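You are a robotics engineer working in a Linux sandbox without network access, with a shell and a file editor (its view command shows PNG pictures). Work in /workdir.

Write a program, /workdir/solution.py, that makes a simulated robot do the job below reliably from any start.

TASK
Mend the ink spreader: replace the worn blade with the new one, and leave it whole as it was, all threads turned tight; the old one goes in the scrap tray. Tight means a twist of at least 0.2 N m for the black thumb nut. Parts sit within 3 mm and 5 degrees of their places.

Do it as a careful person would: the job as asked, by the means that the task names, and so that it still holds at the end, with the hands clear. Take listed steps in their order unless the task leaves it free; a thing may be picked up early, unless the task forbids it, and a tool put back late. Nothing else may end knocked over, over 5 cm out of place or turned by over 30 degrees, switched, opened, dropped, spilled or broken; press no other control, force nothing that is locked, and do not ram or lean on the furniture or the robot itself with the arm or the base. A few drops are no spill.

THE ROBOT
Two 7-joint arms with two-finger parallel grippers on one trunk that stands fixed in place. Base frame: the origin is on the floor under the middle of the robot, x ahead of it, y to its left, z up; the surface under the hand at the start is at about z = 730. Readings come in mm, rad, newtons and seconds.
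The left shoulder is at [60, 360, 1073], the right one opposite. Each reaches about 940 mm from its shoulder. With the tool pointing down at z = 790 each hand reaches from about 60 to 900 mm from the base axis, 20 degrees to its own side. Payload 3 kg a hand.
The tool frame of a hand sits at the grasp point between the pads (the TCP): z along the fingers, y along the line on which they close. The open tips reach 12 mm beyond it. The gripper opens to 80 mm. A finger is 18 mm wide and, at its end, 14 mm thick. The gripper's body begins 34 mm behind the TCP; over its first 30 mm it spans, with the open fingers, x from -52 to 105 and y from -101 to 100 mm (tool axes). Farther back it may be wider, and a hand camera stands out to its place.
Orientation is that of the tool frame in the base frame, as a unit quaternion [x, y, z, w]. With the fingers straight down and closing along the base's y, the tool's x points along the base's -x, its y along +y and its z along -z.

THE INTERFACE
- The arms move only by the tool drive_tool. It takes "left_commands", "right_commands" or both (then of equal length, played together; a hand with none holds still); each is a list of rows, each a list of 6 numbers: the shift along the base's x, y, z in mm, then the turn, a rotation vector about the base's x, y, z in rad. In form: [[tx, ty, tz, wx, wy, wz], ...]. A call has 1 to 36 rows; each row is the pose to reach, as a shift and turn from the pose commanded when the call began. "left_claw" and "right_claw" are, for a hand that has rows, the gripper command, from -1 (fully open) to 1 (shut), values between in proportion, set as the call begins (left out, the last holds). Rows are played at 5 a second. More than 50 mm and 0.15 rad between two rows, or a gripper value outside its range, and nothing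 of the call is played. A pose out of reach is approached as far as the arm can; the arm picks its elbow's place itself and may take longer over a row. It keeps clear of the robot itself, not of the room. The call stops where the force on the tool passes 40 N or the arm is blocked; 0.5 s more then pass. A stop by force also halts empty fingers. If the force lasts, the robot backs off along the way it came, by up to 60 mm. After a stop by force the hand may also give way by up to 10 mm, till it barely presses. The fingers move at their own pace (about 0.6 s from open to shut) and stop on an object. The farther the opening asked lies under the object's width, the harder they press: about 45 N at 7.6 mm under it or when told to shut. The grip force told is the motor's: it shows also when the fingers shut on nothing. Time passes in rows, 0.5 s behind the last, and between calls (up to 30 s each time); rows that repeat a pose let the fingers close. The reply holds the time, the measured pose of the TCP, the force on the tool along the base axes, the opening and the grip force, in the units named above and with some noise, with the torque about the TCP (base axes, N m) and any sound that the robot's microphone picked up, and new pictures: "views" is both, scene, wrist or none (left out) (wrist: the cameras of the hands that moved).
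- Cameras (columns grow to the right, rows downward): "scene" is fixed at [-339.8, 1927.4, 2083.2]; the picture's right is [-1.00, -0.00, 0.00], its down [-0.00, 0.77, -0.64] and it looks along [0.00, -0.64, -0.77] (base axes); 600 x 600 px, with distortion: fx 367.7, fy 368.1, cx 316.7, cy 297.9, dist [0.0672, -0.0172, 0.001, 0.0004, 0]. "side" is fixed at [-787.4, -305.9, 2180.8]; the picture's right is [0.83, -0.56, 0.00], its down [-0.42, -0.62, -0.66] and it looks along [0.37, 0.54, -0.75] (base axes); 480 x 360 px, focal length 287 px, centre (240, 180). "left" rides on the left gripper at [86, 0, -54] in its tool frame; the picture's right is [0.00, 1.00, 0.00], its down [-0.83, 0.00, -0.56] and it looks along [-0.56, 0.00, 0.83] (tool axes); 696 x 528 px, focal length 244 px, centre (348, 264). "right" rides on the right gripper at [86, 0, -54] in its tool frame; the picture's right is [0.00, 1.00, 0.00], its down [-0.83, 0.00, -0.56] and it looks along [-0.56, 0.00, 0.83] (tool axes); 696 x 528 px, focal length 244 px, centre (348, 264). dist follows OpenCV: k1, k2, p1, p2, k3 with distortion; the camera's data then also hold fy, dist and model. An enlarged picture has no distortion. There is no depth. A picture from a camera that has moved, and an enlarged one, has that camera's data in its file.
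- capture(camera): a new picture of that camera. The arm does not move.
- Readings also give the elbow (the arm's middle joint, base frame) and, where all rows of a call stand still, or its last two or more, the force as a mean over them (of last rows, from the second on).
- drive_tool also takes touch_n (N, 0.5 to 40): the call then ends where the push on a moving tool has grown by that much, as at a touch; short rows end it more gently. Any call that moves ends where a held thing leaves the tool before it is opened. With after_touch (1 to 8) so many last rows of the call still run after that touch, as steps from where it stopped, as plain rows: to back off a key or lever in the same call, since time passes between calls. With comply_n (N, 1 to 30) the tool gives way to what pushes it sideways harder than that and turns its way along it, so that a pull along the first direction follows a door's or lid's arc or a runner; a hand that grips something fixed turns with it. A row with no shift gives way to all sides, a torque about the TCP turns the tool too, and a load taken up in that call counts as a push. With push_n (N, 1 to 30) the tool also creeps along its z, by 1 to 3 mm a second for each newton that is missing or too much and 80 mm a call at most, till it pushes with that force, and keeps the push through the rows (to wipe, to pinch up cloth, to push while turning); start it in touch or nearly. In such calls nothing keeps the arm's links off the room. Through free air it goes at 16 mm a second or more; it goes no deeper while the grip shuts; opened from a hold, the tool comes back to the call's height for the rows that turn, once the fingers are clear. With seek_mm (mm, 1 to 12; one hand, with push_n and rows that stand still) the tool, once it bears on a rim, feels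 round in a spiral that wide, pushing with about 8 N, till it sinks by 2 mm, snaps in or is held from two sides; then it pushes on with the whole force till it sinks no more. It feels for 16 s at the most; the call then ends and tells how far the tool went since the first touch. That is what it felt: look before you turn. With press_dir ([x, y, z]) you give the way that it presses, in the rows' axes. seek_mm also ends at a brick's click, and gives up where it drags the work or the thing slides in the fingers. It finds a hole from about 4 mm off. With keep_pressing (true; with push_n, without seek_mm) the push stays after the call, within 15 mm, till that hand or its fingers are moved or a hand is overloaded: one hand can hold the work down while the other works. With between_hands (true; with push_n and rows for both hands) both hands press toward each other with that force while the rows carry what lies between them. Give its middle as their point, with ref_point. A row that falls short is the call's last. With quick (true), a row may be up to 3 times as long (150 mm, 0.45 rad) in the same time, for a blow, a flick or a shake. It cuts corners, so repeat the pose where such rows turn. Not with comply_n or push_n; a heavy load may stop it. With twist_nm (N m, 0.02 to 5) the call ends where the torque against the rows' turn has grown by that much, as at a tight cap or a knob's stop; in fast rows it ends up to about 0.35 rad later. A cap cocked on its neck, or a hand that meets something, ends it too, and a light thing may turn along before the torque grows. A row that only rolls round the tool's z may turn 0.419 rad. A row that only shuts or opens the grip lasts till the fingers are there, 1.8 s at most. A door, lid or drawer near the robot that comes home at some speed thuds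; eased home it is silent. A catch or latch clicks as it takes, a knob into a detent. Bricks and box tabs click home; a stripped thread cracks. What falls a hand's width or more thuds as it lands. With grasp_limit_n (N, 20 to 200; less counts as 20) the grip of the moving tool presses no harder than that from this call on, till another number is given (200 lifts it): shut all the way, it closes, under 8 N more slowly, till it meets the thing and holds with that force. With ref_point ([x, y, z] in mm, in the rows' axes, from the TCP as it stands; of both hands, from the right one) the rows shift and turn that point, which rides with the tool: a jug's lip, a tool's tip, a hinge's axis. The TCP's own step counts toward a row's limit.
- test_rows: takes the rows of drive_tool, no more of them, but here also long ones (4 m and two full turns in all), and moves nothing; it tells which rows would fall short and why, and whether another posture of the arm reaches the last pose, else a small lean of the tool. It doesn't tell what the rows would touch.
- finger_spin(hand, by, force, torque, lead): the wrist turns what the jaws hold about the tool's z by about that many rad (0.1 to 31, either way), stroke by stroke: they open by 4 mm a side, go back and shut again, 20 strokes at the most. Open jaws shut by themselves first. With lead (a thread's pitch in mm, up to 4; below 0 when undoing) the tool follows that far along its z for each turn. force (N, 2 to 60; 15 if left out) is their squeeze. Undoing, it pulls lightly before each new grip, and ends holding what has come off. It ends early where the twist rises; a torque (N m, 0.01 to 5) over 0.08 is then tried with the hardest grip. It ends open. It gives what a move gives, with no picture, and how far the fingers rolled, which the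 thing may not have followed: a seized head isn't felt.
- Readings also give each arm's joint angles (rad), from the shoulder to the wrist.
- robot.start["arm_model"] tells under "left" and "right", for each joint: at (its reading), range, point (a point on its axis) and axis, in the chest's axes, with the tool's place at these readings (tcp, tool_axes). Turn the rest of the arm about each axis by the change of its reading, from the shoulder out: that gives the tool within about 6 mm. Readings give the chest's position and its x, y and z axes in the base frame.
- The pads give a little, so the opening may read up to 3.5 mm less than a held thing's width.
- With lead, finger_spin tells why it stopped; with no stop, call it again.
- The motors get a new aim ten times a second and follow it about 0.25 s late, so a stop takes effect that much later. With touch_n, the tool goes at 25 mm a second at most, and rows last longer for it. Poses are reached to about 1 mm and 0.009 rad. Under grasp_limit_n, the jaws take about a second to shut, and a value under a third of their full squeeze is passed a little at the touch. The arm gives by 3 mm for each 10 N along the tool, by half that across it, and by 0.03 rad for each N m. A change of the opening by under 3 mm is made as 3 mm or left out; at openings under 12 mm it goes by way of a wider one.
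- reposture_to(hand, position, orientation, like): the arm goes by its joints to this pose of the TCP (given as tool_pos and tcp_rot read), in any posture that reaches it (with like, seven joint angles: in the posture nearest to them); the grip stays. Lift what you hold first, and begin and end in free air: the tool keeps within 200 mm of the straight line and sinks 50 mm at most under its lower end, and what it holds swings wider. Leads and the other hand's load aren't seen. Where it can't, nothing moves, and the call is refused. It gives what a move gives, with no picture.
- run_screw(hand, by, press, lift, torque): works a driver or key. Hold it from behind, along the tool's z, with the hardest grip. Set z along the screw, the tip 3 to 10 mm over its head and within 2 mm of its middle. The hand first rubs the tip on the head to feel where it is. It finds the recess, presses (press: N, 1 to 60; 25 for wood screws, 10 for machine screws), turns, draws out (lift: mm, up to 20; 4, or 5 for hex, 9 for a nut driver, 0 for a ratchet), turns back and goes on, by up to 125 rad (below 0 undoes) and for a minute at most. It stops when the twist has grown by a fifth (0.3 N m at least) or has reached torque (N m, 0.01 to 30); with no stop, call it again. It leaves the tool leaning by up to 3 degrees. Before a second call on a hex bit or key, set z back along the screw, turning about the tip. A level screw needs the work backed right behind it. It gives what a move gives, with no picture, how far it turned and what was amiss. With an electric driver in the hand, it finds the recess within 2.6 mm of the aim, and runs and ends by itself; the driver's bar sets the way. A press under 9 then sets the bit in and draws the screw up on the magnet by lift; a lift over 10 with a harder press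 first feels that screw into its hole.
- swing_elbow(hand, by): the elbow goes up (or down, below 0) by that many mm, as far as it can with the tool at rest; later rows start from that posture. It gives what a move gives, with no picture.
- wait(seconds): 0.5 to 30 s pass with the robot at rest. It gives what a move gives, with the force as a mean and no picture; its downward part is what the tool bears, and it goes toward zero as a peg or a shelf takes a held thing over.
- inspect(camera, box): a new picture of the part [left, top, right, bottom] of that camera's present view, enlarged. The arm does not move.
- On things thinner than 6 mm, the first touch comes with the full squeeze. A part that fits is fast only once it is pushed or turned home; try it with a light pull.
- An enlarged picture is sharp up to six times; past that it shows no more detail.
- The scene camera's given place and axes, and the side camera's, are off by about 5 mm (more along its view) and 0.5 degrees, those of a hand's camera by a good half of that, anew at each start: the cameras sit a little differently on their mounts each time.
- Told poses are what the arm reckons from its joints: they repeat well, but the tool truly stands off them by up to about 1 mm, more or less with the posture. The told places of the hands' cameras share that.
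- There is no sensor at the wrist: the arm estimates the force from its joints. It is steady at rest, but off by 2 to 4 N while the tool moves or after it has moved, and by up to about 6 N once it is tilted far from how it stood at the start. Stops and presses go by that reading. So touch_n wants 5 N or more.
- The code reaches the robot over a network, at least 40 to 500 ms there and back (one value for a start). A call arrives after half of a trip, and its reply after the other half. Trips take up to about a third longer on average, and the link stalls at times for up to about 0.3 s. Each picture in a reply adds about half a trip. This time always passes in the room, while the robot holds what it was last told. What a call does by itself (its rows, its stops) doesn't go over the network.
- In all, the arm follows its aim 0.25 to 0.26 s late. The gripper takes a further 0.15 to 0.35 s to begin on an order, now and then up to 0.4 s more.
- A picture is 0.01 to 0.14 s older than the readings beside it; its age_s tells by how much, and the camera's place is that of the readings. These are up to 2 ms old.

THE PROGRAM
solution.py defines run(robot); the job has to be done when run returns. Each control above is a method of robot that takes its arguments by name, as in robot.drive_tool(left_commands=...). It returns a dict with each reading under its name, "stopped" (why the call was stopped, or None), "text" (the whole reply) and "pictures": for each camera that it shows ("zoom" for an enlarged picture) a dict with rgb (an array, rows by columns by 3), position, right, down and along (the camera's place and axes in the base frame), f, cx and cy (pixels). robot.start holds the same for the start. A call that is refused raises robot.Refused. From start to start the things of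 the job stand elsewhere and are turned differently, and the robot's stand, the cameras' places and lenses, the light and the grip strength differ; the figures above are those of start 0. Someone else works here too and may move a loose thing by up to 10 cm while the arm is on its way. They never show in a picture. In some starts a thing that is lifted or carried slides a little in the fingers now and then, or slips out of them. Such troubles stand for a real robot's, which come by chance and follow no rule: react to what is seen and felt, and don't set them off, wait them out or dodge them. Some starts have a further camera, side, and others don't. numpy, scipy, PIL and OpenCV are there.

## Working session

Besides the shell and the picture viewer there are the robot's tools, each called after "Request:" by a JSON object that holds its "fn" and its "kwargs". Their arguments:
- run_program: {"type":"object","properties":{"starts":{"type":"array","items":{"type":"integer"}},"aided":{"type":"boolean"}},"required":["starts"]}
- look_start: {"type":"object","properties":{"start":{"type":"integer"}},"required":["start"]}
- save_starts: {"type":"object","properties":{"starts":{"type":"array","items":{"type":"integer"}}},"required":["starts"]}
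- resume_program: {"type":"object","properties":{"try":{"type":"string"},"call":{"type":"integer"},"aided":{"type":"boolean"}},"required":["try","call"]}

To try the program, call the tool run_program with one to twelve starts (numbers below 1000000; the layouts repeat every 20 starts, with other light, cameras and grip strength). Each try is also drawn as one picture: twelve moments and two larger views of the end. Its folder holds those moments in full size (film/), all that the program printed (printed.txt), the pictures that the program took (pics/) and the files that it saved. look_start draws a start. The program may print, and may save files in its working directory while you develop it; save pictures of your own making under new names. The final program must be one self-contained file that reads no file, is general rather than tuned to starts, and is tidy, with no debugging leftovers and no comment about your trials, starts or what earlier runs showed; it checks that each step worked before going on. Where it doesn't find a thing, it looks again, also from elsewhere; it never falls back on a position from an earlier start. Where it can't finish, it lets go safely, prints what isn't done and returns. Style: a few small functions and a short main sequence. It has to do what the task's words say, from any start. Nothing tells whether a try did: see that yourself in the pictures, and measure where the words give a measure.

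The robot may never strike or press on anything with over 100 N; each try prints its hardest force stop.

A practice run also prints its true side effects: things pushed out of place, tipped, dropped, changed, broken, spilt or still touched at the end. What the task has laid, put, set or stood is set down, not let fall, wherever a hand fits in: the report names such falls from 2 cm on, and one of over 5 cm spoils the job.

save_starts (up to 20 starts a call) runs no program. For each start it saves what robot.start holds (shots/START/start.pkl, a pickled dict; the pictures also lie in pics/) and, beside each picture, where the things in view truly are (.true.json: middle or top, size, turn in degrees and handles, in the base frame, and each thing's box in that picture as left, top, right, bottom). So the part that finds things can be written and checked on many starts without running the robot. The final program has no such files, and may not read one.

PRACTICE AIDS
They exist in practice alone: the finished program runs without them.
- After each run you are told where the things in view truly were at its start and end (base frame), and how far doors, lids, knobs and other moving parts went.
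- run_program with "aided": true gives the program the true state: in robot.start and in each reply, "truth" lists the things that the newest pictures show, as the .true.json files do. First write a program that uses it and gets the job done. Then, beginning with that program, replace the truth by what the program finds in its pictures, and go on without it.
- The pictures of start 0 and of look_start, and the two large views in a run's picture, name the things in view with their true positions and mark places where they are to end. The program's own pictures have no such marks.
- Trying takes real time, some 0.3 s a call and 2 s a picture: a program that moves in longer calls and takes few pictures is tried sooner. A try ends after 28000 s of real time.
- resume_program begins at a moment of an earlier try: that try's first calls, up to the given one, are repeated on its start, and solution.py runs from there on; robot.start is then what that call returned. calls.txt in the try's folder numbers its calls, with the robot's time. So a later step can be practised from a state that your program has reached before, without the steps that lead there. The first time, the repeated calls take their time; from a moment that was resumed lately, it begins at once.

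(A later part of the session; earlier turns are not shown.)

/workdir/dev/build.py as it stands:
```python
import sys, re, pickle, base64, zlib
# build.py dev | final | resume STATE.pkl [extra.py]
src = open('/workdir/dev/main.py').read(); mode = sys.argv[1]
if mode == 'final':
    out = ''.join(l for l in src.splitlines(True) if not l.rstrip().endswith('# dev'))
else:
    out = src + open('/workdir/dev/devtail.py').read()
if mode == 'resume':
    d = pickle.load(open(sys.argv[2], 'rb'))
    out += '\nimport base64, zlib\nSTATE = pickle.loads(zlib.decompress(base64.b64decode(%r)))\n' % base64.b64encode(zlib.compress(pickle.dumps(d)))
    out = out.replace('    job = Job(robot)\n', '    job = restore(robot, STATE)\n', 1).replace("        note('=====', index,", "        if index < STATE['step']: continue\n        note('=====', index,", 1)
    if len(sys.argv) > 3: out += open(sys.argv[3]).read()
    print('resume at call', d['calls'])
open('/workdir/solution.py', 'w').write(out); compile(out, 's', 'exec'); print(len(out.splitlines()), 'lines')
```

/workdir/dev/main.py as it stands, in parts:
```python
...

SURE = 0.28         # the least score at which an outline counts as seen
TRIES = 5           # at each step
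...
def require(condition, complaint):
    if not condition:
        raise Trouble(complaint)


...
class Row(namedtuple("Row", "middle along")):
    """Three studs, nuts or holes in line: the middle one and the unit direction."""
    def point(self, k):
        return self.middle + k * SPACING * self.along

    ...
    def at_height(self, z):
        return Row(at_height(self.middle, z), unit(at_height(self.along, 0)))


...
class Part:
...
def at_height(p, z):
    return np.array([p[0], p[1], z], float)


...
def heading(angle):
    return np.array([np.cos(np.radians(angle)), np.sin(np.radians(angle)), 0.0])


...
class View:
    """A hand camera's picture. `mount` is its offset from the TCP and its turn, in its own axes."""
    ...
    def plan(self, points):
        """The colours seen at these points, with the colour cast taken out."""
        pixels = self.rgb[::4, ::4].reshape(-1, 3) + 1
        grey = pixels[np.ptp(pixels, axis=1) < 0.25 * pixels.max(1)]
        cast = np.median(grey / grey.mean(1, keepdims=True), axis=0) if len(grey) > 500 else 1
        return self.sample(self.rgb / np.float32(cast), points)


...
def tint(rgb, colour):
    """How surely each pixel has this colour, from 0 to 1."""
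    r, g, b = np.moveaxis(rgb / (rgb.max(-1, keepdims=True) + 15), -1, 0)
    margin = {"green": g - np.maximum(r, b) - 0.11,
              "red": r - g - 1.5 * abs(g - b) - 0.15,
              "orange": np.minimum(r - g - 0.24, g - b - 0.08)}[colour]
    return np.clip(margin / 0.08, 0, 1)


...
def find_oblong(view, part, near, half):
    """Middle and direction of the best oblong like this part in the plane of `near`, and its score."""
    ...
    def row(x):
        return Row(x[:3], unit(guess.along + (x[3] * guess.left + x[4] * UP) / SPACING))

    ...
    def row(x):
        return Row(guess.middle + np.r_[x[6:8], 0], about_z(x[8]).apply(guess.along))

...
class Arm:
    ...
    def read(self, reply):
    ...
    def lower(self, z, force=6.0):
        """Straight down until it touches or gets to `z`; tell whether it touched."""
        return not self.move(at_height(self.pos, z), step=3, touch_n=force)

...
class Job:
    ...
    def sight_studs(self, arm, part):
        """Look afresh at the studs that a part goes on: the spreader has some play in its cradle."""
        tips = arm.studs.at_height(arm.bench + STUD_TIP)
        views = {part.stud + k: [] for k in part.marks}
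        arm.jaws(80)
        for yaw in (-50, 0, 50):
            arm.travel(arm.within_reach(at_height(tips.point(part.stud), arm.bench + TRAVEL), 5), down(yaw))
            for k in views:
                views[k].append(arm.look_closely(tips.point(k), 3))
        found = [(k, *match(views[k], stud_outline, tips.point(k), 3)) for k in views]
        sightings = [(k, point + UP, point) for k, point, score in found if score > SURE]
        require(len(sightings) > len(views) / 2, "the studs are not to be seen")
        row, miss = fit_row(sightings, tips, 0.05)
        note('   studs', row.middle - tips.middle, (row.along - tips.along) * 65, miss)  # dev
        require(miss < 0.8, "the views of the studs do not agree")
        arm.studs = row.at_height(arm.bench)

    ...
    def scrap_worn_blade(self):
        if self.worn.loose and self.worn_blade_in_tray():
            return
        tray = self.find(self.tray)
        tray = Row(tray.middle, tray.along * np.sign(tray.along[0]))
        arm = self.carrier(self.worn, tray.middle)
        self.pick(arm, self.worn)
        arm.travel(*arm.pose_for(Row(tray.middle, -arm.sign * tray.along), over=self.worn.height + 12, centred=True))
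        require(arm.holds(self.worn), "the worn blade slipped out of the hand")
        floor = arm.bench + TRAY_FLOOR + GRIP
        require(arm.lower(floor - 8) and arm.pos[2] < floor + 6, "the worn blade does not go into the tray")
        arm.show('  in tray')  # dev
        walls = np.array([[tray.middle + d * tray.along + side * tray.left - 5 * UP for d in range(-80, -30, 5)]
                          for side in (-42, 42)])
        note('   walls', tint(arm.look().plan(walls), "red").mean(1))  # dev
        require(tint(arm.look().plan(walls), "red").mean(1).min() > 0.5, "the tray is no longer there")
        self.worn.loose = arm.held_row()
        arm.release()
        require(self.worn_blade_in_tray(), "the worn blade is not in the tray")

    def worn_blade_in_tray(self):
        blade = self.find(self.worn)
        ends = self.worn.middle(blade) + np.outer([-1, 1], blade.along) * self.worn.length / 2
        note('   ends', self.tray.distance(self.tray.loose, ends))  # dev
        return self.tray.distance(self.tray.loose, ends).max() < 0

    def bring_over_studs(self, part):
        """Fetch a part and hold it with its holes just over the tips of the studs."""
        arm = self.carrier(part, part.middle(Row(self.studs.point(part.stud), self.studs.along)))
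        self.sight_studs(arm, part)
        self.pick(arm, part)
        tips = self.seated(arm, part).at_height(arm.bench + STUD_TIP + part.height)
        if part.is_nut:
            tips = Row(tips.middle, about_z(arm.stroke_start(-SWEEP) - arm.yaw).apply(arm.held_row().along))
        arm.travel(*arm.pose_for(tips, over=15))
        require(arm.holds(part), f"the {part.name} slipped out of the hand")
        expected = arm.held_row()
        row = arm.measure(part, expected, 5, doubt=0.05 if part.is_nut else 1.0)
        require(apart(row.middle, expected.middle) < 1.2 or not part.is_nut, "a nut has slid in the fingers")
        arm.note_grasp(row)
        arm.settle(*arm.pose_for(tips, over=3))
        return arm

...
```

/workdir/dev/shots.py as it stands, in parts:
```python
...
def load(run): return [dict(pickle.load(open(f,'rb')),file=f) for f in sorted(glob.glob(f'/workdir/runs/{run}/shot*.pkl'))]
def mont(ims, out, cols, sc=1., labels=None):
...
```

```bash
cd /workdir; grep -A28 "===== 7" runs/020_start26/log.txt | cut -c1-170; grep "oblong\|orange" runs/020_start26/log.txt | head -20 | cut -c1-120; echo; grep -h "oblong.*worn" runs/020_*/log.txt runs/017_*/log.txt | awk '{print $NF}' | tr '\n' ' '; echo; grep -A16 "===== 6" runs/020_start29/log.txt | cut -c1-330; cd dev; python3 -c "
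import shots
ims=[]
for r in ['020_start26','020_start20','020_start39']:
    S=shots.load(r); L=open('/workdir/runs/%s/log.txt'%r).read().splitlines()
    i=[int(l.split()[1]) for l in L if 'oblong' in l and 'worn' in l][0]
    ims+=[S[i-2]['rgb'],S[i-1]['rgb']]
shots.mont(ims[::2]+ims[1::2],'/tmp/m.png',3,0.65)"
```

```text
===== 7 putting the worn blade in the scrap tray calls 261
    oblong 40 scrap tray [667.  286.5 755. ] 7.0 0.95
    settle 6 [ 0.28 -0.09  0.1 ] [-0.24  0.08 -0.21]
  at grip l t 531.4 [717.6  40.3 769.8] yaw -89.8 w 64.0 0.1 F [ 0.  -0.9  1.3] Tz 0.24 q [ 0.3  0.2  1.3 -1. ]  
  lifted l t 535.8 [718.1  40.7 799. ] yaw -89.8 w 49.6 46.0 F [ 0.  -0.9 -1.1] Tz 0.0 q [ 0.3  0.2  1.4 -1. ]  
  in tray l t 545.7 [667.6 285.8 750. ] yaw 7.3 w 49.6 46.2 F [ 0.8 -0.2  1.6] Tz 0.15 q [ 0.2 -0.1  1.9  0.2] stopped in row 13 (left hand): TOUCH 
   walls [1. 1.]
    oblong 43 worn blade [673.37 284.2  739.  ] 7.0 0.53
    oblong 44 worn blade [683.51 284.59 739.  ] 7.5 0.29
    oblong 45 worn blade [678.51 285.92 739.  ] 8.0 0.43
    oblong 46 worn blade [684.51 280.09 739.  ] 11.5 0.52
    oblong 47 worn blade [676.51 282.59 739.  ] 7.5 0.57
    oblong 48 worn blade [789.69  10.92 739.  ] 90.0 0.01
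    oblong 49 worn blade [754.17 -43.15 739.  ] 6.5 0.02
TROUBLE the worn blade is not to be seen
    oblong 51 worn blade [673.37 284.2  739.  ] 7.0 0.54
    oblong 52 worn blade [682.51 284.59 739.  ] 7.5 0.42
    oblong 53 worn blade [678.79 284.87 739.  ] 8.0 0.26
    oblong 54 worn blade [684.51 280.59 739.  ] 11.5 0.52
    oblong 55 worn blade [675.51 282.59 739.  ] 7.5 0.57
    oblong 56 worn blade [792.49  15.53 739.  ] 86.5 0.02
    oblong 57 worn blade [776.05 -43.16 739.  ] 8.0 0.01
TROUBLE the worn blade is not to be seen
    oblong 59 worn blade [673.37 284.2  739.  ] 7.0 0.54
    oblong 60 worn blade [674.51 284.59 739.  ] 7.5 0.54
    oblong 61 worn blade [678.51 286.59 739.  ] 8.0 0.52
    oblong 62 worn blade [684.51 280.59 739.  ] 11.5 0.52
    oblong 63 worn blade [675.51 282.59 739.  ] 7.5 0.58
    oblong 64 worn blade [792.51  14.15 739.  ] 90.0 0.02
     orange 0.0
     orange 0.64
     orange 0.0
     orange 0.69
     orange 0.71
     orange 0.44
     orange 0.7
    oblong 4 new blade [ 632.  -182.5  739. ] 177.0 0.51
    oblong 4 new blade [ 633.  -199.5  739. ] 0.0 0.95
    oblong 4 new blade [ 630.  -185.5  739. ] 0.0 0.47
    oblong 4 new blade [ 634.  -199.5  739. ] 0.0 0.94
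    oblong 4 new blade [1037.48   87.32  739.  ] 43.5 0.28
    oblong 4 new blade [ 634.  -199.5  739. ] 0.0 0.95
    oblong 4 scrap tray [661.  286.5 755. ] 7.0 0.94
    oblong 4 scrap tray [670.  270.5 755. ] 7.0 0.72
    oblong 4 scrap tray [659.  284.5 755. ] 7.0 0.91
    oblong 4 scrap tray [666.   287.83 755.  ] 7.0 0.7
    oblong 4 scrap tray [665.  286.5 755. ] 7.0 0.93
    oblong 4 scrap tray [685.  273.5 755. ] 37.5 0.66
    oblong 40 scrap tray [667.  286.5 755. ] 7.0 0.95

0.8 0.78 0.78 0.78 0.78 0.53 0.29 0.43 0.52 0.57 0.01 0.02 0.54 0.42 0.26 0.52 0.57 0.02 0.01 0.54 0.54 0.52 0.52 0.58 0.02 0.01 0.23 0.27 0.42 0.52 0.58 0.02 0.02 0.31 0.53 0.33 0.53 0.57 0.01 0.01 0.79 0.78 0.79 0.79 0.78 0.79 0.78 0.78 0.76 0.76 
===== 6 taking the clamp bar off calls 241
    settle 0 [0.16 0.02 0.  ] [ 0.16 -0.16  0.03]
  at grip r t 508.7 [580.6 -60.3 778.3] yaw 89.8 w 36.5 0.0 F [-0.1  0.1  1. ] Tz -0.02 q [ 0.   0.5  2.  -0.7]  
  lifted r t 512.6 [581.2 -60.3 807.9] yaw 89.8 w 0.0 35.7 F [0.4 0.2 1.5] Tz -0.07 q [-0.   0.5  2.  -0.7] stopped in row 9 (right hand): the held thing left the tool 
TROUBLE the clamp bar does not come up
    settle 2 [-0.14 -0.08 -0.2 ] [ 0.    0.16 -0.05]
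  at grip r t 527.0 [580.7 -60.7 778.6] yaw 89.9 w 36.1 0.1 F [-0.6 -0.4  1.4] Tz 0.04 q [ 0.   0.5  2.  -0.7]  
  lifted r t 530.9 [580.1 -61.  808.3] yaw 89.9 w 21.7 46.1 F [ 0.1 -0.1 -0.7] Tz -0.1 q [-0.   0.5  2.  -0.7]  
  parked r t 538.7 [440.8 -60.5 746. ] yaw 89.9 w 21.7 45.9 F [-1.2  0.1  1.4] Tz 0.02 q [ 0.2  0.4  2.3 -0.4] stopped in row 10 (right hand): the force on the tool passed its limit at 40 N (the readings are from after the stop) ['stops so far: 1, the hardest at 40 N']
===== 7 putting the worn blade in the scrap tray calls 265
    oblong 41 scrap tray [625.5 189.5 754.5] 173.0 0.95
    settle 1 [ 0.2  -0.16  0.1 ] [ 0.16 -0.    0.27]
  at grip l t 565.8 [566.2 -60.  768.5] yaw -90.3 w 63.8 0.1 F [-0.4  1.   1.8] Tz 0.27 q [ 0.7 -0.   1.7 -0.9]  ['stops so far: 1, the hardest at 40 N']
  lifted l t 570.4 [566.9 -60.  798.9] yaw -90.2 w 49.4 45.8 F [-0.3 -0.3 -1.8] Tz -0.12 q [ 0.7 -0.   1.8 -0.9]  ['stops so far: 1, the hardest at 40 N']
  in tray l t 581.9 [626.3 189.  749. ] yaw -7.0 w 49.4 46.4 F [-2.1  0.3  0.9] Tz 0.1 q [ 0.6 -0.3  2.  -0.1] stopped in row 14 (left hand): TOUCH ['stops so far: 1, the hardest at 40 N']
   walls [1. 1.]
    oblong 44 worn blade [626.78 189.41 738.5 ] 172.5 0.78
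```

View /tmp/m.png

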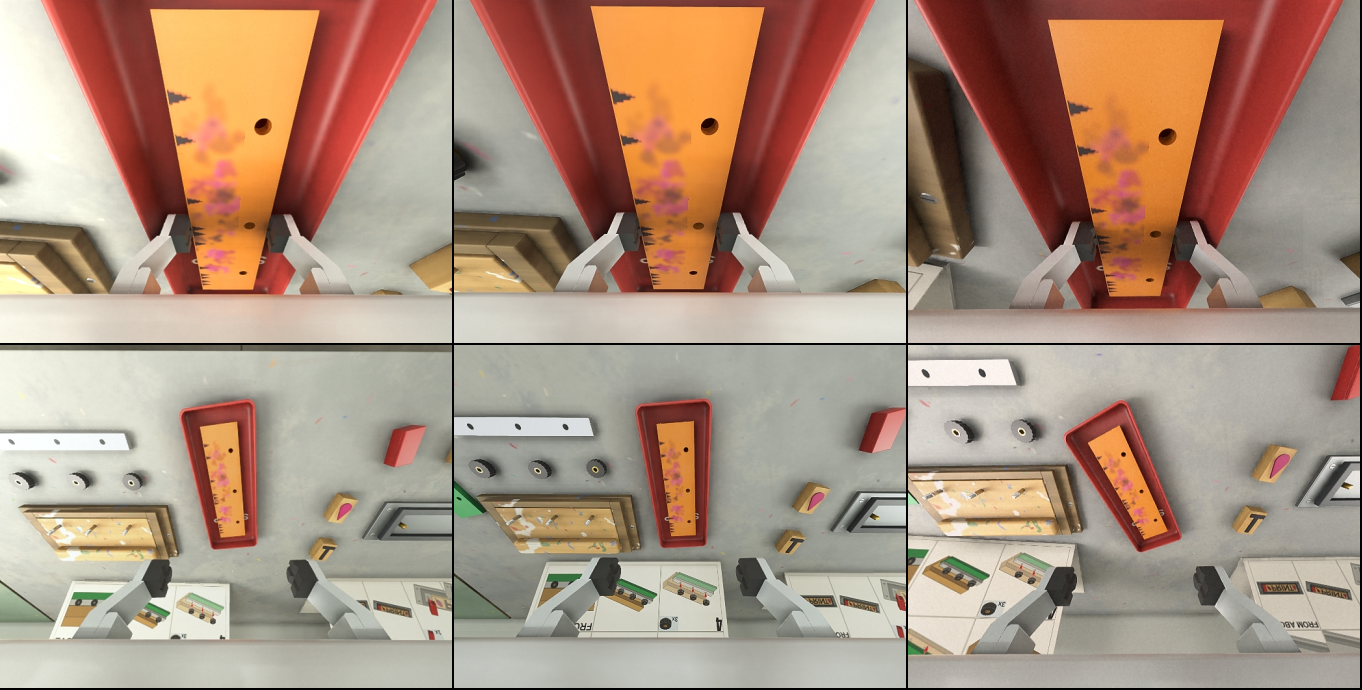

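```bash
cd /workdir; cat > dev/t8.py <<'EOF'
import sys, os, glob, re, pickle; sys.path.insert(0,'/workdir/dev'); os.chdir('/tmp')
import shots, main as M, numpy as np, cv2
def rect(row, l, w, z):
    return np.array([[M.at_height(row.middle + a*row.along + b*row.left, z) for a in np.linspace(-l/2,l/2,40)] for b in np.linspace(-w/2,w/2,10)])
for d in sorted(glob.glob('/workdir/runs/017*')+glob.glob('/workdir/runs/020*')):
    r=d.split('/')[-1]; L=open(d+'/log.txt').read().splitlines()
    l=[l for l in L if 'oblong' in l and 'worn' in l][0]; i=int(l.split()[1])
    s=pickle.load(open(d+'/shot%03d.pkl'%i,'rb')); v=M.View(s,s['tool'],s['mount'])
    st=pickle.load(open(d+'/state07.pkl','rb')); studs=M.Row(*st['studs'][1:]); 
    t=[l for l in L if 'oblong' in l and 'tray' in l][-1]; m=re.search(r'\[(.*?)\] (\S+)',t); tray=M.Row(np.array(m[1].split(),float),M.heading(float(m[2])))
    out=[]
    for name,pts in (('blade',rect(tray,180,36,743)),('wood',rect(M.Row(studs.middle-25*studs.left,studs.along),190,50,754)),('red',rect(M.Row(tray.middle+36*tray.left,tray.along),180,5,740))):
        c=v.plan(pts).reshape(-1,3); c=c[c.max(1)>0]
        if not len(c): continue
        n=c/(c.max(1,keepdims=True)+15)
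        out.append('%s %s r-g %.2f g-b %.2f r-b %.2f'%(name,np.median(c,0).round().astype(int),np.median(n[:,0]-n[:,1]),np.median(n[:,1]-n[:,2]),np.median(n[:,0]-n[:,2])))
    print(r[4:],' | '.join(out))
EOF
python3 dev/t8.py; grep -h "   nut [0-9]" runs/020*/log.txt runs/017*/log.txt | awk '{print $NF}' | sort -n | head -12 | tr '\n' ' '; echo; grep -h "   bar [0-9]" runs/020*/log.txt runs/017*/log.txt | awk '{print $NF}' | sort -n | head -12 | tr '\n' ' '; echo; grep "   row" runs/020_start26/log.txt | cut -c1-150
```

```text
start1 blade [210 125  58] r-g 0.38 g-b 0.31 r-b 0.68 | wood [182 149 110] r-g 0.17 g-b 0.20 r-b 0.37 | red [103  39  36] r-g 0.54 g-b 0.02 r-b 0.56
start12 blade [154  85  37] r-g 0.41 g-b 0.29 r-b 0.69 | wood [135 107  73] r-g 0.19 g-b 0.22 r-b 0.41 | red [70 25 23] r-g 0.52 g-b 0.02 r-b 0.55
start13 blade [175  99  45] r-g 0.40 g-b 0.30 r-b 0.69 | wood [169 141 107] r-g 0.16 g-b 0.18 r-b 0.33 | red [58 21 18] r-g 0.51 g-b 0.03 r-b 0.54
start17 blade [217 124  56] r-g 0.40 g-b 0.30 r-b 0.70 | wood [203 166 118] r-g 0.17 g-b 0.21 r-b 0.38 | red [114  44  43] r-g 0.53 g-b 0.01 r-b 0.55
start20 blade [210 129  63] r-g 0.36 g-b 0.30 r-b 0.66 | wood [182 148 102] r-g 0.18 g-b 0.24 r-b 0.42 | red [108  41  38] r-g 0.54 g-b 0.02 r-b 0.56
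start22 blade [156  86  38] r-g 0.41 g-b 0.29 r-b 0.70 | wood [150 122  90] r-g 0.17 g-b 0.19 r-b 0.36 | red [76 26 23] r-g 0.55 g-b 0.03 r-b 0.57
start23 blade [210 121  54] r-g 0.40 g-b 0.30 r-b 0.69 | wood [179 146  99] r-g 0.18 g-b 0.23 r-b 0.42 | red [94 37 35] r-g 0.52 g-b 0.02 r-b 0.53
start24 blade [249 154  77] r-g 0.36 g-b 0.31 r-b 0.65 | wood [243 205 152] r-g 0.15 g-b 0.20 r-b 0.35 | red [102  40  37] r-g 0.53 g-b 0.03 r-b 0.56
start25 blade [250 154  77] r-g 0.36 g-b 0.31 r-b 0.65 | wood [235 195 142] r-g 0.17 g-b 0.21 r-b 0.38 | red [112  41  39] r-g 0.56 g-b 0.02 r-b 0.58
start26 blade [229 157  91] r-g 0.30 g-b 0.28 r-b 0.56 | wood [234 206 157] r-g 0.11 g-b 0.20 r-b 0.31 | red [147  57  54] r-g 0.55 g-b 0.02 r-b 0.57
start28 blade [169  94  41] r-g 0.41 g-b 0.29 r-b 0.69 | wood [150 121  87] r-g 0.18 g-b 0.20 r-b 0.38 | red [78 29 27] r-g 0.52 g-b 0.02 r-b 0.54
start29 blade [218 126  58] r-g 0.40 g-b 0.30 r-b 0.69 | wood [194 160 117] r-g 0.17 g-b 0.20 r-b 0.38 | red [85 33 31] r-g 0.52 g-b 0.03 r-b 0.54
start30 blade [196 114  48] r-g 0.39 g-b 0.31 r-b 0.70 | wood [192 160 126] r-g 0.15 g-b 0.17 r-b 0.32 | red [72 24 21] r-g 0.55 g-b 0.04 r-b 0.59
start31 blade [126  70  29] r-g 0.40 g-b 0.29 r-b 0.69 | wood [131 109  82] r-g 0.15 g-b 0.18 r-b 0.33 | red [67 22 20] r-g 0.54 g-b 0.03 r-b 0.57
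start34 blade [230 137  63] r-g 0.38 g-b 0.32 r-b 0.69 | wood [217 179 125] r-g 0.17 g-b 0.22 r-b 0.40 | red [133  51  48] r-g 0.55 g-b 0.02 r-b 0.57
start39 blade [231 143  75] r-g 0.36 g-b 0.29 r-b 0.63 | wood [233 204 163] r-g 0.11 g-b 0.16 r-b 0.28 | red [119  46  44] r-g 0.54 g-b 0.02 r-b 0.56
0.21 0.21 0.21 0.22 0.22 0.22 0.23 0.23 0.23 0.23 0.23 0.23 
0.8 0.8 0.96 1.0 1.04 1.05 1.08 1.09 1.1 1.11 1.13 1.18 
   row Row(middle=array([726.5,  45.5, 788.2]), along=array([-0.01, -1.  ,  0.  ])) 0.15
   row Row(middle=array([730. ,  45. , 788.2]), along=array([ 0., -1.,  0.])) 0.17
   row None 0.0
   row Row(middle=array([733. ,  45.5, 788.2]), along=array([0., 1., 0.])) 0.1
   row Row(middle=array([728. ,  44.5, 788.2]), along=array([0., 1., 0.])) 0.2
   row Row(middle=array([731. ,  45.5, 788.2]), along=array([0., 1., 0.])) 0.14
```

```bash
cd /workdir; grep -B9 -A22 "TROUBLE" runs/020_start23/log.txt | cut -c1-150; echo; for d in runs/017_* runs/020_*; do echo -n "${d:9}: "; grep -A4 "  lifted" $d/log.txt | grep "   measure" | python3 -c "
import sys,re,numpy as np
print(*['%s %s/%.1f'%(l.split()[1][:3], np.round(np.linalg.norm(np.array(re.findall(r'\[(.*?)\]',l)[0].split(),float)),1), np.linalg.norm(np.array(re.findall(r'\[(.*?)\]',l)[1].split(),float))) for l in sys.stdin],sep=', ')"; done; sed -n '/finger_spin/=' runs/020_start29/calls.txt | head -1; sed -n 250,256p runs/020_start29/calls.txt | cut -c1-200
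```

```text
    match 99 ring_outline [502.5  30.  745.1] [-1.34  0.2 ] 0.82 
   measure thumb nut [-1.34  0.2   0.  ] [0. 0. 0.] 0.0
    settle 7 [ 0.14 -0.1   0.1 ] [ 0.11  0.11 -0.23]
  at grip l t 904.6 [501.1  30.1 745. ] yaw 0.2 w 41.5 0.0 F [-0.5  1.4 -1. ] Tz 0.29 q [ 0.9 -0.2  2.2  0.4]  
    match 100 ring_outline [501.16  30.2  745.1 ] [-0.23  0.  ] 0.84 
   measure thumb nut [-0.23  0.    0.  ] [0. 0. 0.] 0.0
  lifted l t 910.2 [501.1  30.  775.4] yaw 0.1 w 26.5 36.0 F [-0.7  2.1 -0.7] Tz 0.11 q [ 1.  -0.3  2.2  0.4]  
    match 101 ring_outline [581.24   5.76 809.9 ] [-4.1  -2.97] 0.74 
   measure thumb nut [-4.1  -2.97  0.  ] [-0. -0.  0.] 0.0
TROUBLE a nut has slid in the fingers
  parked l t 924.1 [501.2  29.2 747.9] yaw 0.5 w 26.5 35.6 F [ 0.   1.6 -0.7] Tz 0.05 q [ 0.9 -0.3  2.2  0.4] stopped in row 10 (left hand): TOUCH 
   nut 103 [502.5  29.  745.1] 0.26
    match 106 stud_outline [581.28   5.55 778.9 ] [-0.16  0.17] 0.4 [0.41, 0.38, 0.4]
   studs [-0.16  0.17  0.  ] [0. 0. 0.] 0.0
    match 107 ring_outline [502.5  29.  745.1] [-1.17  0.55] 0.82 
   measure thumb nut [-1.17  0.55  0.  ] [0. 0. 0.] 0.0
    settle 4 [ 0.17 -0.05  0.1 ] [ 0.   -0.11  0.11]
  at grip l t 956.5 [501.4  29.1 745.1] yaw -0.1 w 42.0 0.2 F [-0.9  1.2 -0.1] Tz 0.18 q [ 1.  -0.3  2.1  0.3]  
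    match 108 ring_outline [501.33  29.55 745.1 ] [ 0.34 -0.14] 0.84 
   measure thumb nut [ 0.34 -0.14  0.  ] [0. 0. 0.] 0.0
  lifted l t 961.7 [501.3  29.4 774.8] yaw -0.1 w 26.8 36.2 F [-2.7  2.  -1.1] Tz 0.23 q [ 1.  -0.3  2.2  0.3]  
    match 109 ring_outline [581.24   5.71 809.1 ] [0.44 0.13] 0.8 
   measure thumb nut [0.44 0.13 0.  ] [0. 0. 0.] 0.0
    settle 7 [-0.23  0.12  0.6 ] [-0.03  0.04  0.2 ]
   grasp [-0.71  0.17  0.2 ]
   nut bottom over tip [-0.13  0.02 -1.3 ]
  stroke 5.20 l t 981.2 [580.6   5.1 792.6] yaw -125.2 w 26.5 36.0 F [-0.9  2.5  1.7] Tz 0.11 q [ 0.5  0.1  1.9 -1.5]  
  stroke 4.75 l t 991.6 [580.4   4.9 793.3] yaw -124.7 w 26.0 35.8 F [-3.4  1.3  5. ] Tz 0.25 q [ 0.4  0.2  1.9 -1.5]  
  stroke 4.31 l t 1002.3 [580.5   5.1 792.6] yaw -125.0 w 26.5 35.7 F [-2.8  3.1  5.1] Tz 0.15 q [ 0.4  0.2  1.9 -1.4]  
    match 110 ring_outline [581.12   5.72 791.97] [-0.6  -0.77] 0.85 
   measure thumb nut [-0.6  -0.77  0.  ] [0. 0. 0.] 0.0
    settle 1 [-0.02 -0.05  0.2 ] [ 0.03 -0.11 -0.17]

start1: new 0.1/0.2, cla 0.7/0.2, thu 0.2/0.0, thu 0.3/0.0, thu 0.1/0.0
start12: new 0.1/0.1, cla 0.1/0.3, thu 0.4/0.0, thu 0.8/0.0, thu 1.0/0.0
start13: new 0.6/0.3, cla 0.4/0.2, thu 0.3/0.0, thu 0.4/0.0, thu 0.4/0.0
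start17: new 0.8/0.2, cla 1.0/0.3, thu 0.5/0.0, thu 0.1/0.0, thu 0.4/0.0
start20: new 0.8/0.1, cla 0.4/0.3, thu 0.3/0.0, thu 0.3/0.0, thu 0.9/0.0
start22: new 0.5/0.1, cla 0.3/0.2, thu 0.4/0.0, thu 0.1/0.0, thu 0.1/0.0
start23: new 0.5/0.1, cla 0.3/0.2, thu 0.6/0.0, thu 5.1/0.0, thu 0.5/0.0, thu 0.5/0.0
start24: new 0.4/0.1, cla 0.4/0.1, thu 0.6/0.0, thu 1.1/0.0, thu 1.1/0.0
start25: new 1.3/0.3, cla 0.3/0.2, thu 0.3/0.0, thu 0.1/0.0, thu 0.2/0.0
start26: 
start28: new 0.5/0.0, cla 0.8/0.1, thu 0.4/0.0, thu 0.5/0.0, thu 0.3/0.0
start29: new 2.6/0.4, cla 0.2/0.1, thu 0.4/0.0, thu 0.4/0.0, thu 0.2/0.0
start30: new 0.5/0.3, cla 0.7/0.1, thu 0.7/0.0, thu 0.5/0.0, thu 0.3/0.0
start31: new 0.5/0.1, cla 0.2/0.2, thu 0.7/0.0, thu 0.1/0.0, thu 0.4/0.0
start34: new 0.8/0.1, cla 0.4/0.0, thu 0.8/0.0, thu 0.4/0.0, thu 1.0/0.0
start39: new 0.2/0.2, cla 0.3/0.1, thu 0.2/0.0, thu 0.8/0.0, thu 0.1/0.0
104
250 516.0 s drive_tool
251 517.2 s drive_tool
252 518.6 s drive_tool
253 519.8 s drive_tool
254 521.1 s drive_tool
255 522.4 s drive_tool
256 523.6 s drive_tool
```

```bash
cd /workdir; cat > /tmp/a.py <<'EOF'
import glob,re,numpy as np
np.set_printoptions(suppress=True,precision=2)
V=lambda l,i=0: np.array(re.findall(r'\[(.*?)\]',l)[i].split(),float)
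for d in sorted(glob.glob('runs/017*')+glob.glob('runs/020*')):
    L=open(d+'/log.txt').read().splitlines(); out=[]
    for i,l in enumerate(L):
        if l.startswith('   grasp'):
            m=[x for x in L[:i] if x.startswith('   measure')][-1]; side=[x for x in L[:i] if x.startswith('  lifted')][-1].split()[1]
            yaw=np.radians(35 if side=='l' else 125); e=V(m)[:2]; h=np.array([np.cos(yaw),np.sin(yaw)]); 
            dx,dy=-e@h, e@np.array([-h[1],h[0]]); g=V(l)
            after=V([x for x in L[i:] if x.startswith('   measure')][0])[:2]
            out.append('%s pre(%.1f %.1f) held(%.1f %.1f) z%.1f aft %.1f'%(side,g[0]-dx,g[1]-dy,g[0],g[1],V(L[i+1])[2],np.linalg.norm(after)))
    print(d[9:],' | '.join(out))
EOF
python3 /tmp/a.py
```

```text
start1 r pre(0.3 -0.0) held(0.1 -0.0) z-1.0 aft 0.6 | l pre(-0.5 0.2) held(-0.8 0.1) z-1.0 aft 0.3 | r pre(0.4 0.0) held(0.5 0.1) z-1.0 aft 0.2
start12 r pre(0.2 -0.4) held(0.1 0.0) z-1.1 aft 0.4 | l pre(0.6 0.6) held(-0.0 0.2) z-1.2 aft 1.0 | l pre(0.3 -0.7) held(-0.1 0.2) z-1.1 aft 0.5
start13 r pre(0.1 0.1) held(-0.1 -0.1) z-1.1 aft 0.8 | l pre(0.2 -0.2) held(-0.1 -0.0) z-0.9 aft 0.3 | r pre(0.4 -0.4) held(0.2 -0.1) z-0.9 aft 0.3
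start17 r pre(0.2 0.4) held(-0.1 -0.0) z-0.9 aft 0.6 | l pre(0.2 -0.1) held(0.3 -0.1) z-1.2 aft 0.1 | r pre(-0.3 -0.6) held(-0.2 -0.1) z-0.8 aft 0.6
start20 l pre(0.3 -0.1) held(0.4 0.1) z-1.0 aft 0.7 | l pre(-0.7 0.5) held(-0.6 0.2) z-0.9 aft 0.2 | l pre(-0.1 -0.5) held(-0.8 0.1) z-1.1 aft 0.2
start22 r pre(-0.6 -0.1) held(-0.2 0.1) z-0.6 aft 0.5 | l pre(-0.5 0.0) held(-0.6 0.1) z-1.0 aft 0.3 | r pre(-0.4 0.2) held(-0.5 0.2) z-1.1 aft 1.0
start23 r pre(-1.7 -0.6) held(-2.1 -0.1) z-1.2 aft 1.3 | l pre(-0.3 0.3) held(-0.7 0.2) z-1.3 aft 1.0 | r pre(-0.4 -0.4) held(-0.9 -0.2) z-0.9 aft 0.1
start24 l pre(0.1 0.5) held(0.0 -0.1) z-0.8 aft 0.3 | l pre(0.8 0.9) held(0.7 -0.2) z-0.8 aft 0.6 | l pre(0.4 0.0) held(1.4 -0.2) z-0.2 aft 0.6
start25 l pre(-0.3 -0.2) held(-0.3 0.0) z-1.0 aft 0.6 | l pre(0.2 -0.0) held(0.3 0.0) z-0.9 aft 0.4 | l pre(-0.5 0.3) held(-0.5 0.1) z-0.6 aft 0.4
start26 
start28 r pre(-0.5 -0.2) held(-0.9 0.1) z-1.2 aft 0.7 | r pre(-0.4 -0.5) held(-0.2 -0.0) z-0.7 aft 0.5 | r pre(0.0 0.3) held(0.1 0.0) z-1.0 aft 0.9
start29 r pre(0.2 -0.2) held(-0.3 -0.1) z-0.9 aft 0.4 | l pre(-0.5 -0.1) held(-0.2 -0.3) z-0.9 aft 1.5 | r pre(-0.2 -0.2) held(-0.3 -0.1) z-0.9 aft 0.4
start30 r pre(0.2 0.4) held(-0.0 -0.3) z-1.3 aft 0.4 | l pre(-0.2 -0.6) held(-0.6 -0.2) z-0.9 aft 0.3 | r pre(0.6 -0.3) held(0.3 -0.3) z-1.2 aft 0.6
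start31 r pre(-0.7 -0.8) held(-0.7 -0.1) z-0.9 aft 0.6 | l pre(0.5 -0.3) held(0.5 -0.1) z-0.9 aft 1.5 | l pre(0.2 -0.5) held(0.0 -0.1) z-1.2 aft 0.8
start34 l pre(-0.4 0.2) held(-1.2 0.1) z-1.2 aft 0.7 | l pre(0.1 -0.2) held(0.2 0.2) z-0.9 aft 0.7 | l pre(-0.2 0.3) held(-1.1 0.1) z-1.1 aft 1.3
start39 r pre(0.8 -0.1) held(0.7 0.1) z-0.4 aft 0.4 | l pre(0.1 -0.7) held(-0.5 -0.1) z-1.0 aft 0.9 | l pre(0.5 0.1) held(0.4 -0.0) z-0.7 aft 0.2
```

```bash
cd /workdir; python3 - <<'EOF'
p='dev/main.py'; s=open(p).read()
def rep(a,b,n=1):
    global s
    assert s.count(a)>=1, a
    s=s.replace(a,b) if n==0 else s.replace(a,b,n)
rep('''np.minimum(r - g - 0.24, g - b - 0.08)}''','''np.minimum(2 * r - g - b - 0.65, g - b - 0.08)}''')
rep('''SURE = 0.28 ''','''SURE = 0.35 ''')
rep('''for k, point, score in found if score > SURE]
        require(len(sightings) > len(views) / 2''','''for k, point, score in found if score > 0.7 * SURE]
        require(len(sightings) > len(views) / 2''')
rep('''step=3, touch_n=force)''','''step=2, touch_n=force)''')
rep('''expected.middle) < 1.2 or''','''expected.middle) < 1.6 or''')
rep('''        require(self.worn_blade_in_tray(), "the worn blade is not in the tray")
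''','')
open(p,'w').write(s)
EOF
cat > dev/t9.py <<'EOF'
import sys, os, glob, re, pickle; sys.path.insert(0,'/workdir/dev'); os.chdir('/tmp')
import shots, main as M, numpy as np, cv2
worn=M.Part("worn blade", 200, 50, 9, seat=24, marks=(-1, 0, 1), offset=13, colour="orange")
for d in sorted(glob.glob('/workdir/runs/017*')+glob.glob('/workdir/runs/020*')):
    r=d.split('/')[-1]; L=open(d+'/log.txt').read().splitlines()
    l=[l for l in L if 'oblong' in l and 'worn' in l][0]; i=int(l.split()[1]); near=np.array(re.search(r'\[(.*?)\]',l)[1].split(),float)
    s=pickle.load(open(d+'/shot%03d.pkl'%i,'rb')); v=M.View(s,s['tool'],s['mount'])
    st=pickle.load(open(d+'/state07.pkl','rb')); studs=M.Row(*st['studs'][1:])
    e=[]
    for j in range(1,5):
        s=pickle.load(open(d+'/shot%03d.pkl'%j,'rb')); w=M.View(s,s['tool'],s['mount'])
        e.append([round(float(M.tint(w.plan(np.array([[M.at_height(studs.point(k),763) + sg*q * studs.left for q in (22, 26, 30)] for k in np.linspace(-1, 1, 15)])),'orange').mean()),2) for sg in (1,-1)])
    print(r[4:], round(M.find_oblong(v,worn,near,280)[1],2), e)
EOF
python3 dev/t9.py; python3 dev/build.py dev
```

```text
start1 0.78 [[0.88, 0.0], [0.57, 0.0], [0.74, 0.0], [0.62, 0.01]]
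start12 0.78 [[0.65, 0.0], [0.65, 0.03], [0.6, 0.02], [0.57, 0.02]]
start13 0.76 [[0.34, 0.0], [0.64, 0.05], [0.14, 0.0], [0.65, 0.09]]
start17 0.75 [[0.57, 0.02], [0.7, 0.03], [0.36, 0.0], [0.71, 0.04]]
start20 0.8 [[0.64, 0.02], [0.86, 0.0], [0.59, 0.03], [0.81, 0.03]]
start22 0.78 [[0.51, 0.0], [0.62, 0.0], [0.38, 0.02], [0.65, 0.0]]
start23 0.78 [[0.7, 0.02], [0.75, 0.06], [0.63, 0.01], [0.74, 0.06]]
start24 0.79 [[0.57, 0.05], [0.57, 0.08], [0.55, 0.01], [0.57, 0.07]]
start25 0.78 [[0.59, 0.0], [0.66, 0.0], [0.59, 0.0], [0.66, 0.03]]
start26 0.78 [[0.57, 0.02], [0.77, 0.0], [0.49, 0.0], [0.66, 0.09]]
start28 0.79 [[0.48, 0.04], [0.54, 0.04], [0.38, 0.0], [0.54, 0.09]]
start29 0.78 [[0.56, 0.0], [0.73, 0.03], [0.54, 0.0], [0.75, 0.05]]
start30 0.79 [[0.69, 0.05], [0.7, 0.07], [0.52, 0.0], [0.69, 0.04]]
start31 0.79 [[0.53, 0.02], [0.65, 0.07], [0.47, 0.01], [0.67, 0.16]]
start34 0.78 [[0.82, 0.0], [0.83, 0.0], [0.77, 0.02], [0.82, 0.06]]
start39 0.8 [[0.85, 0.02], [0.73, 0.01], [0.56, 0.01], [0.69, 0.04]]
966 lines
```

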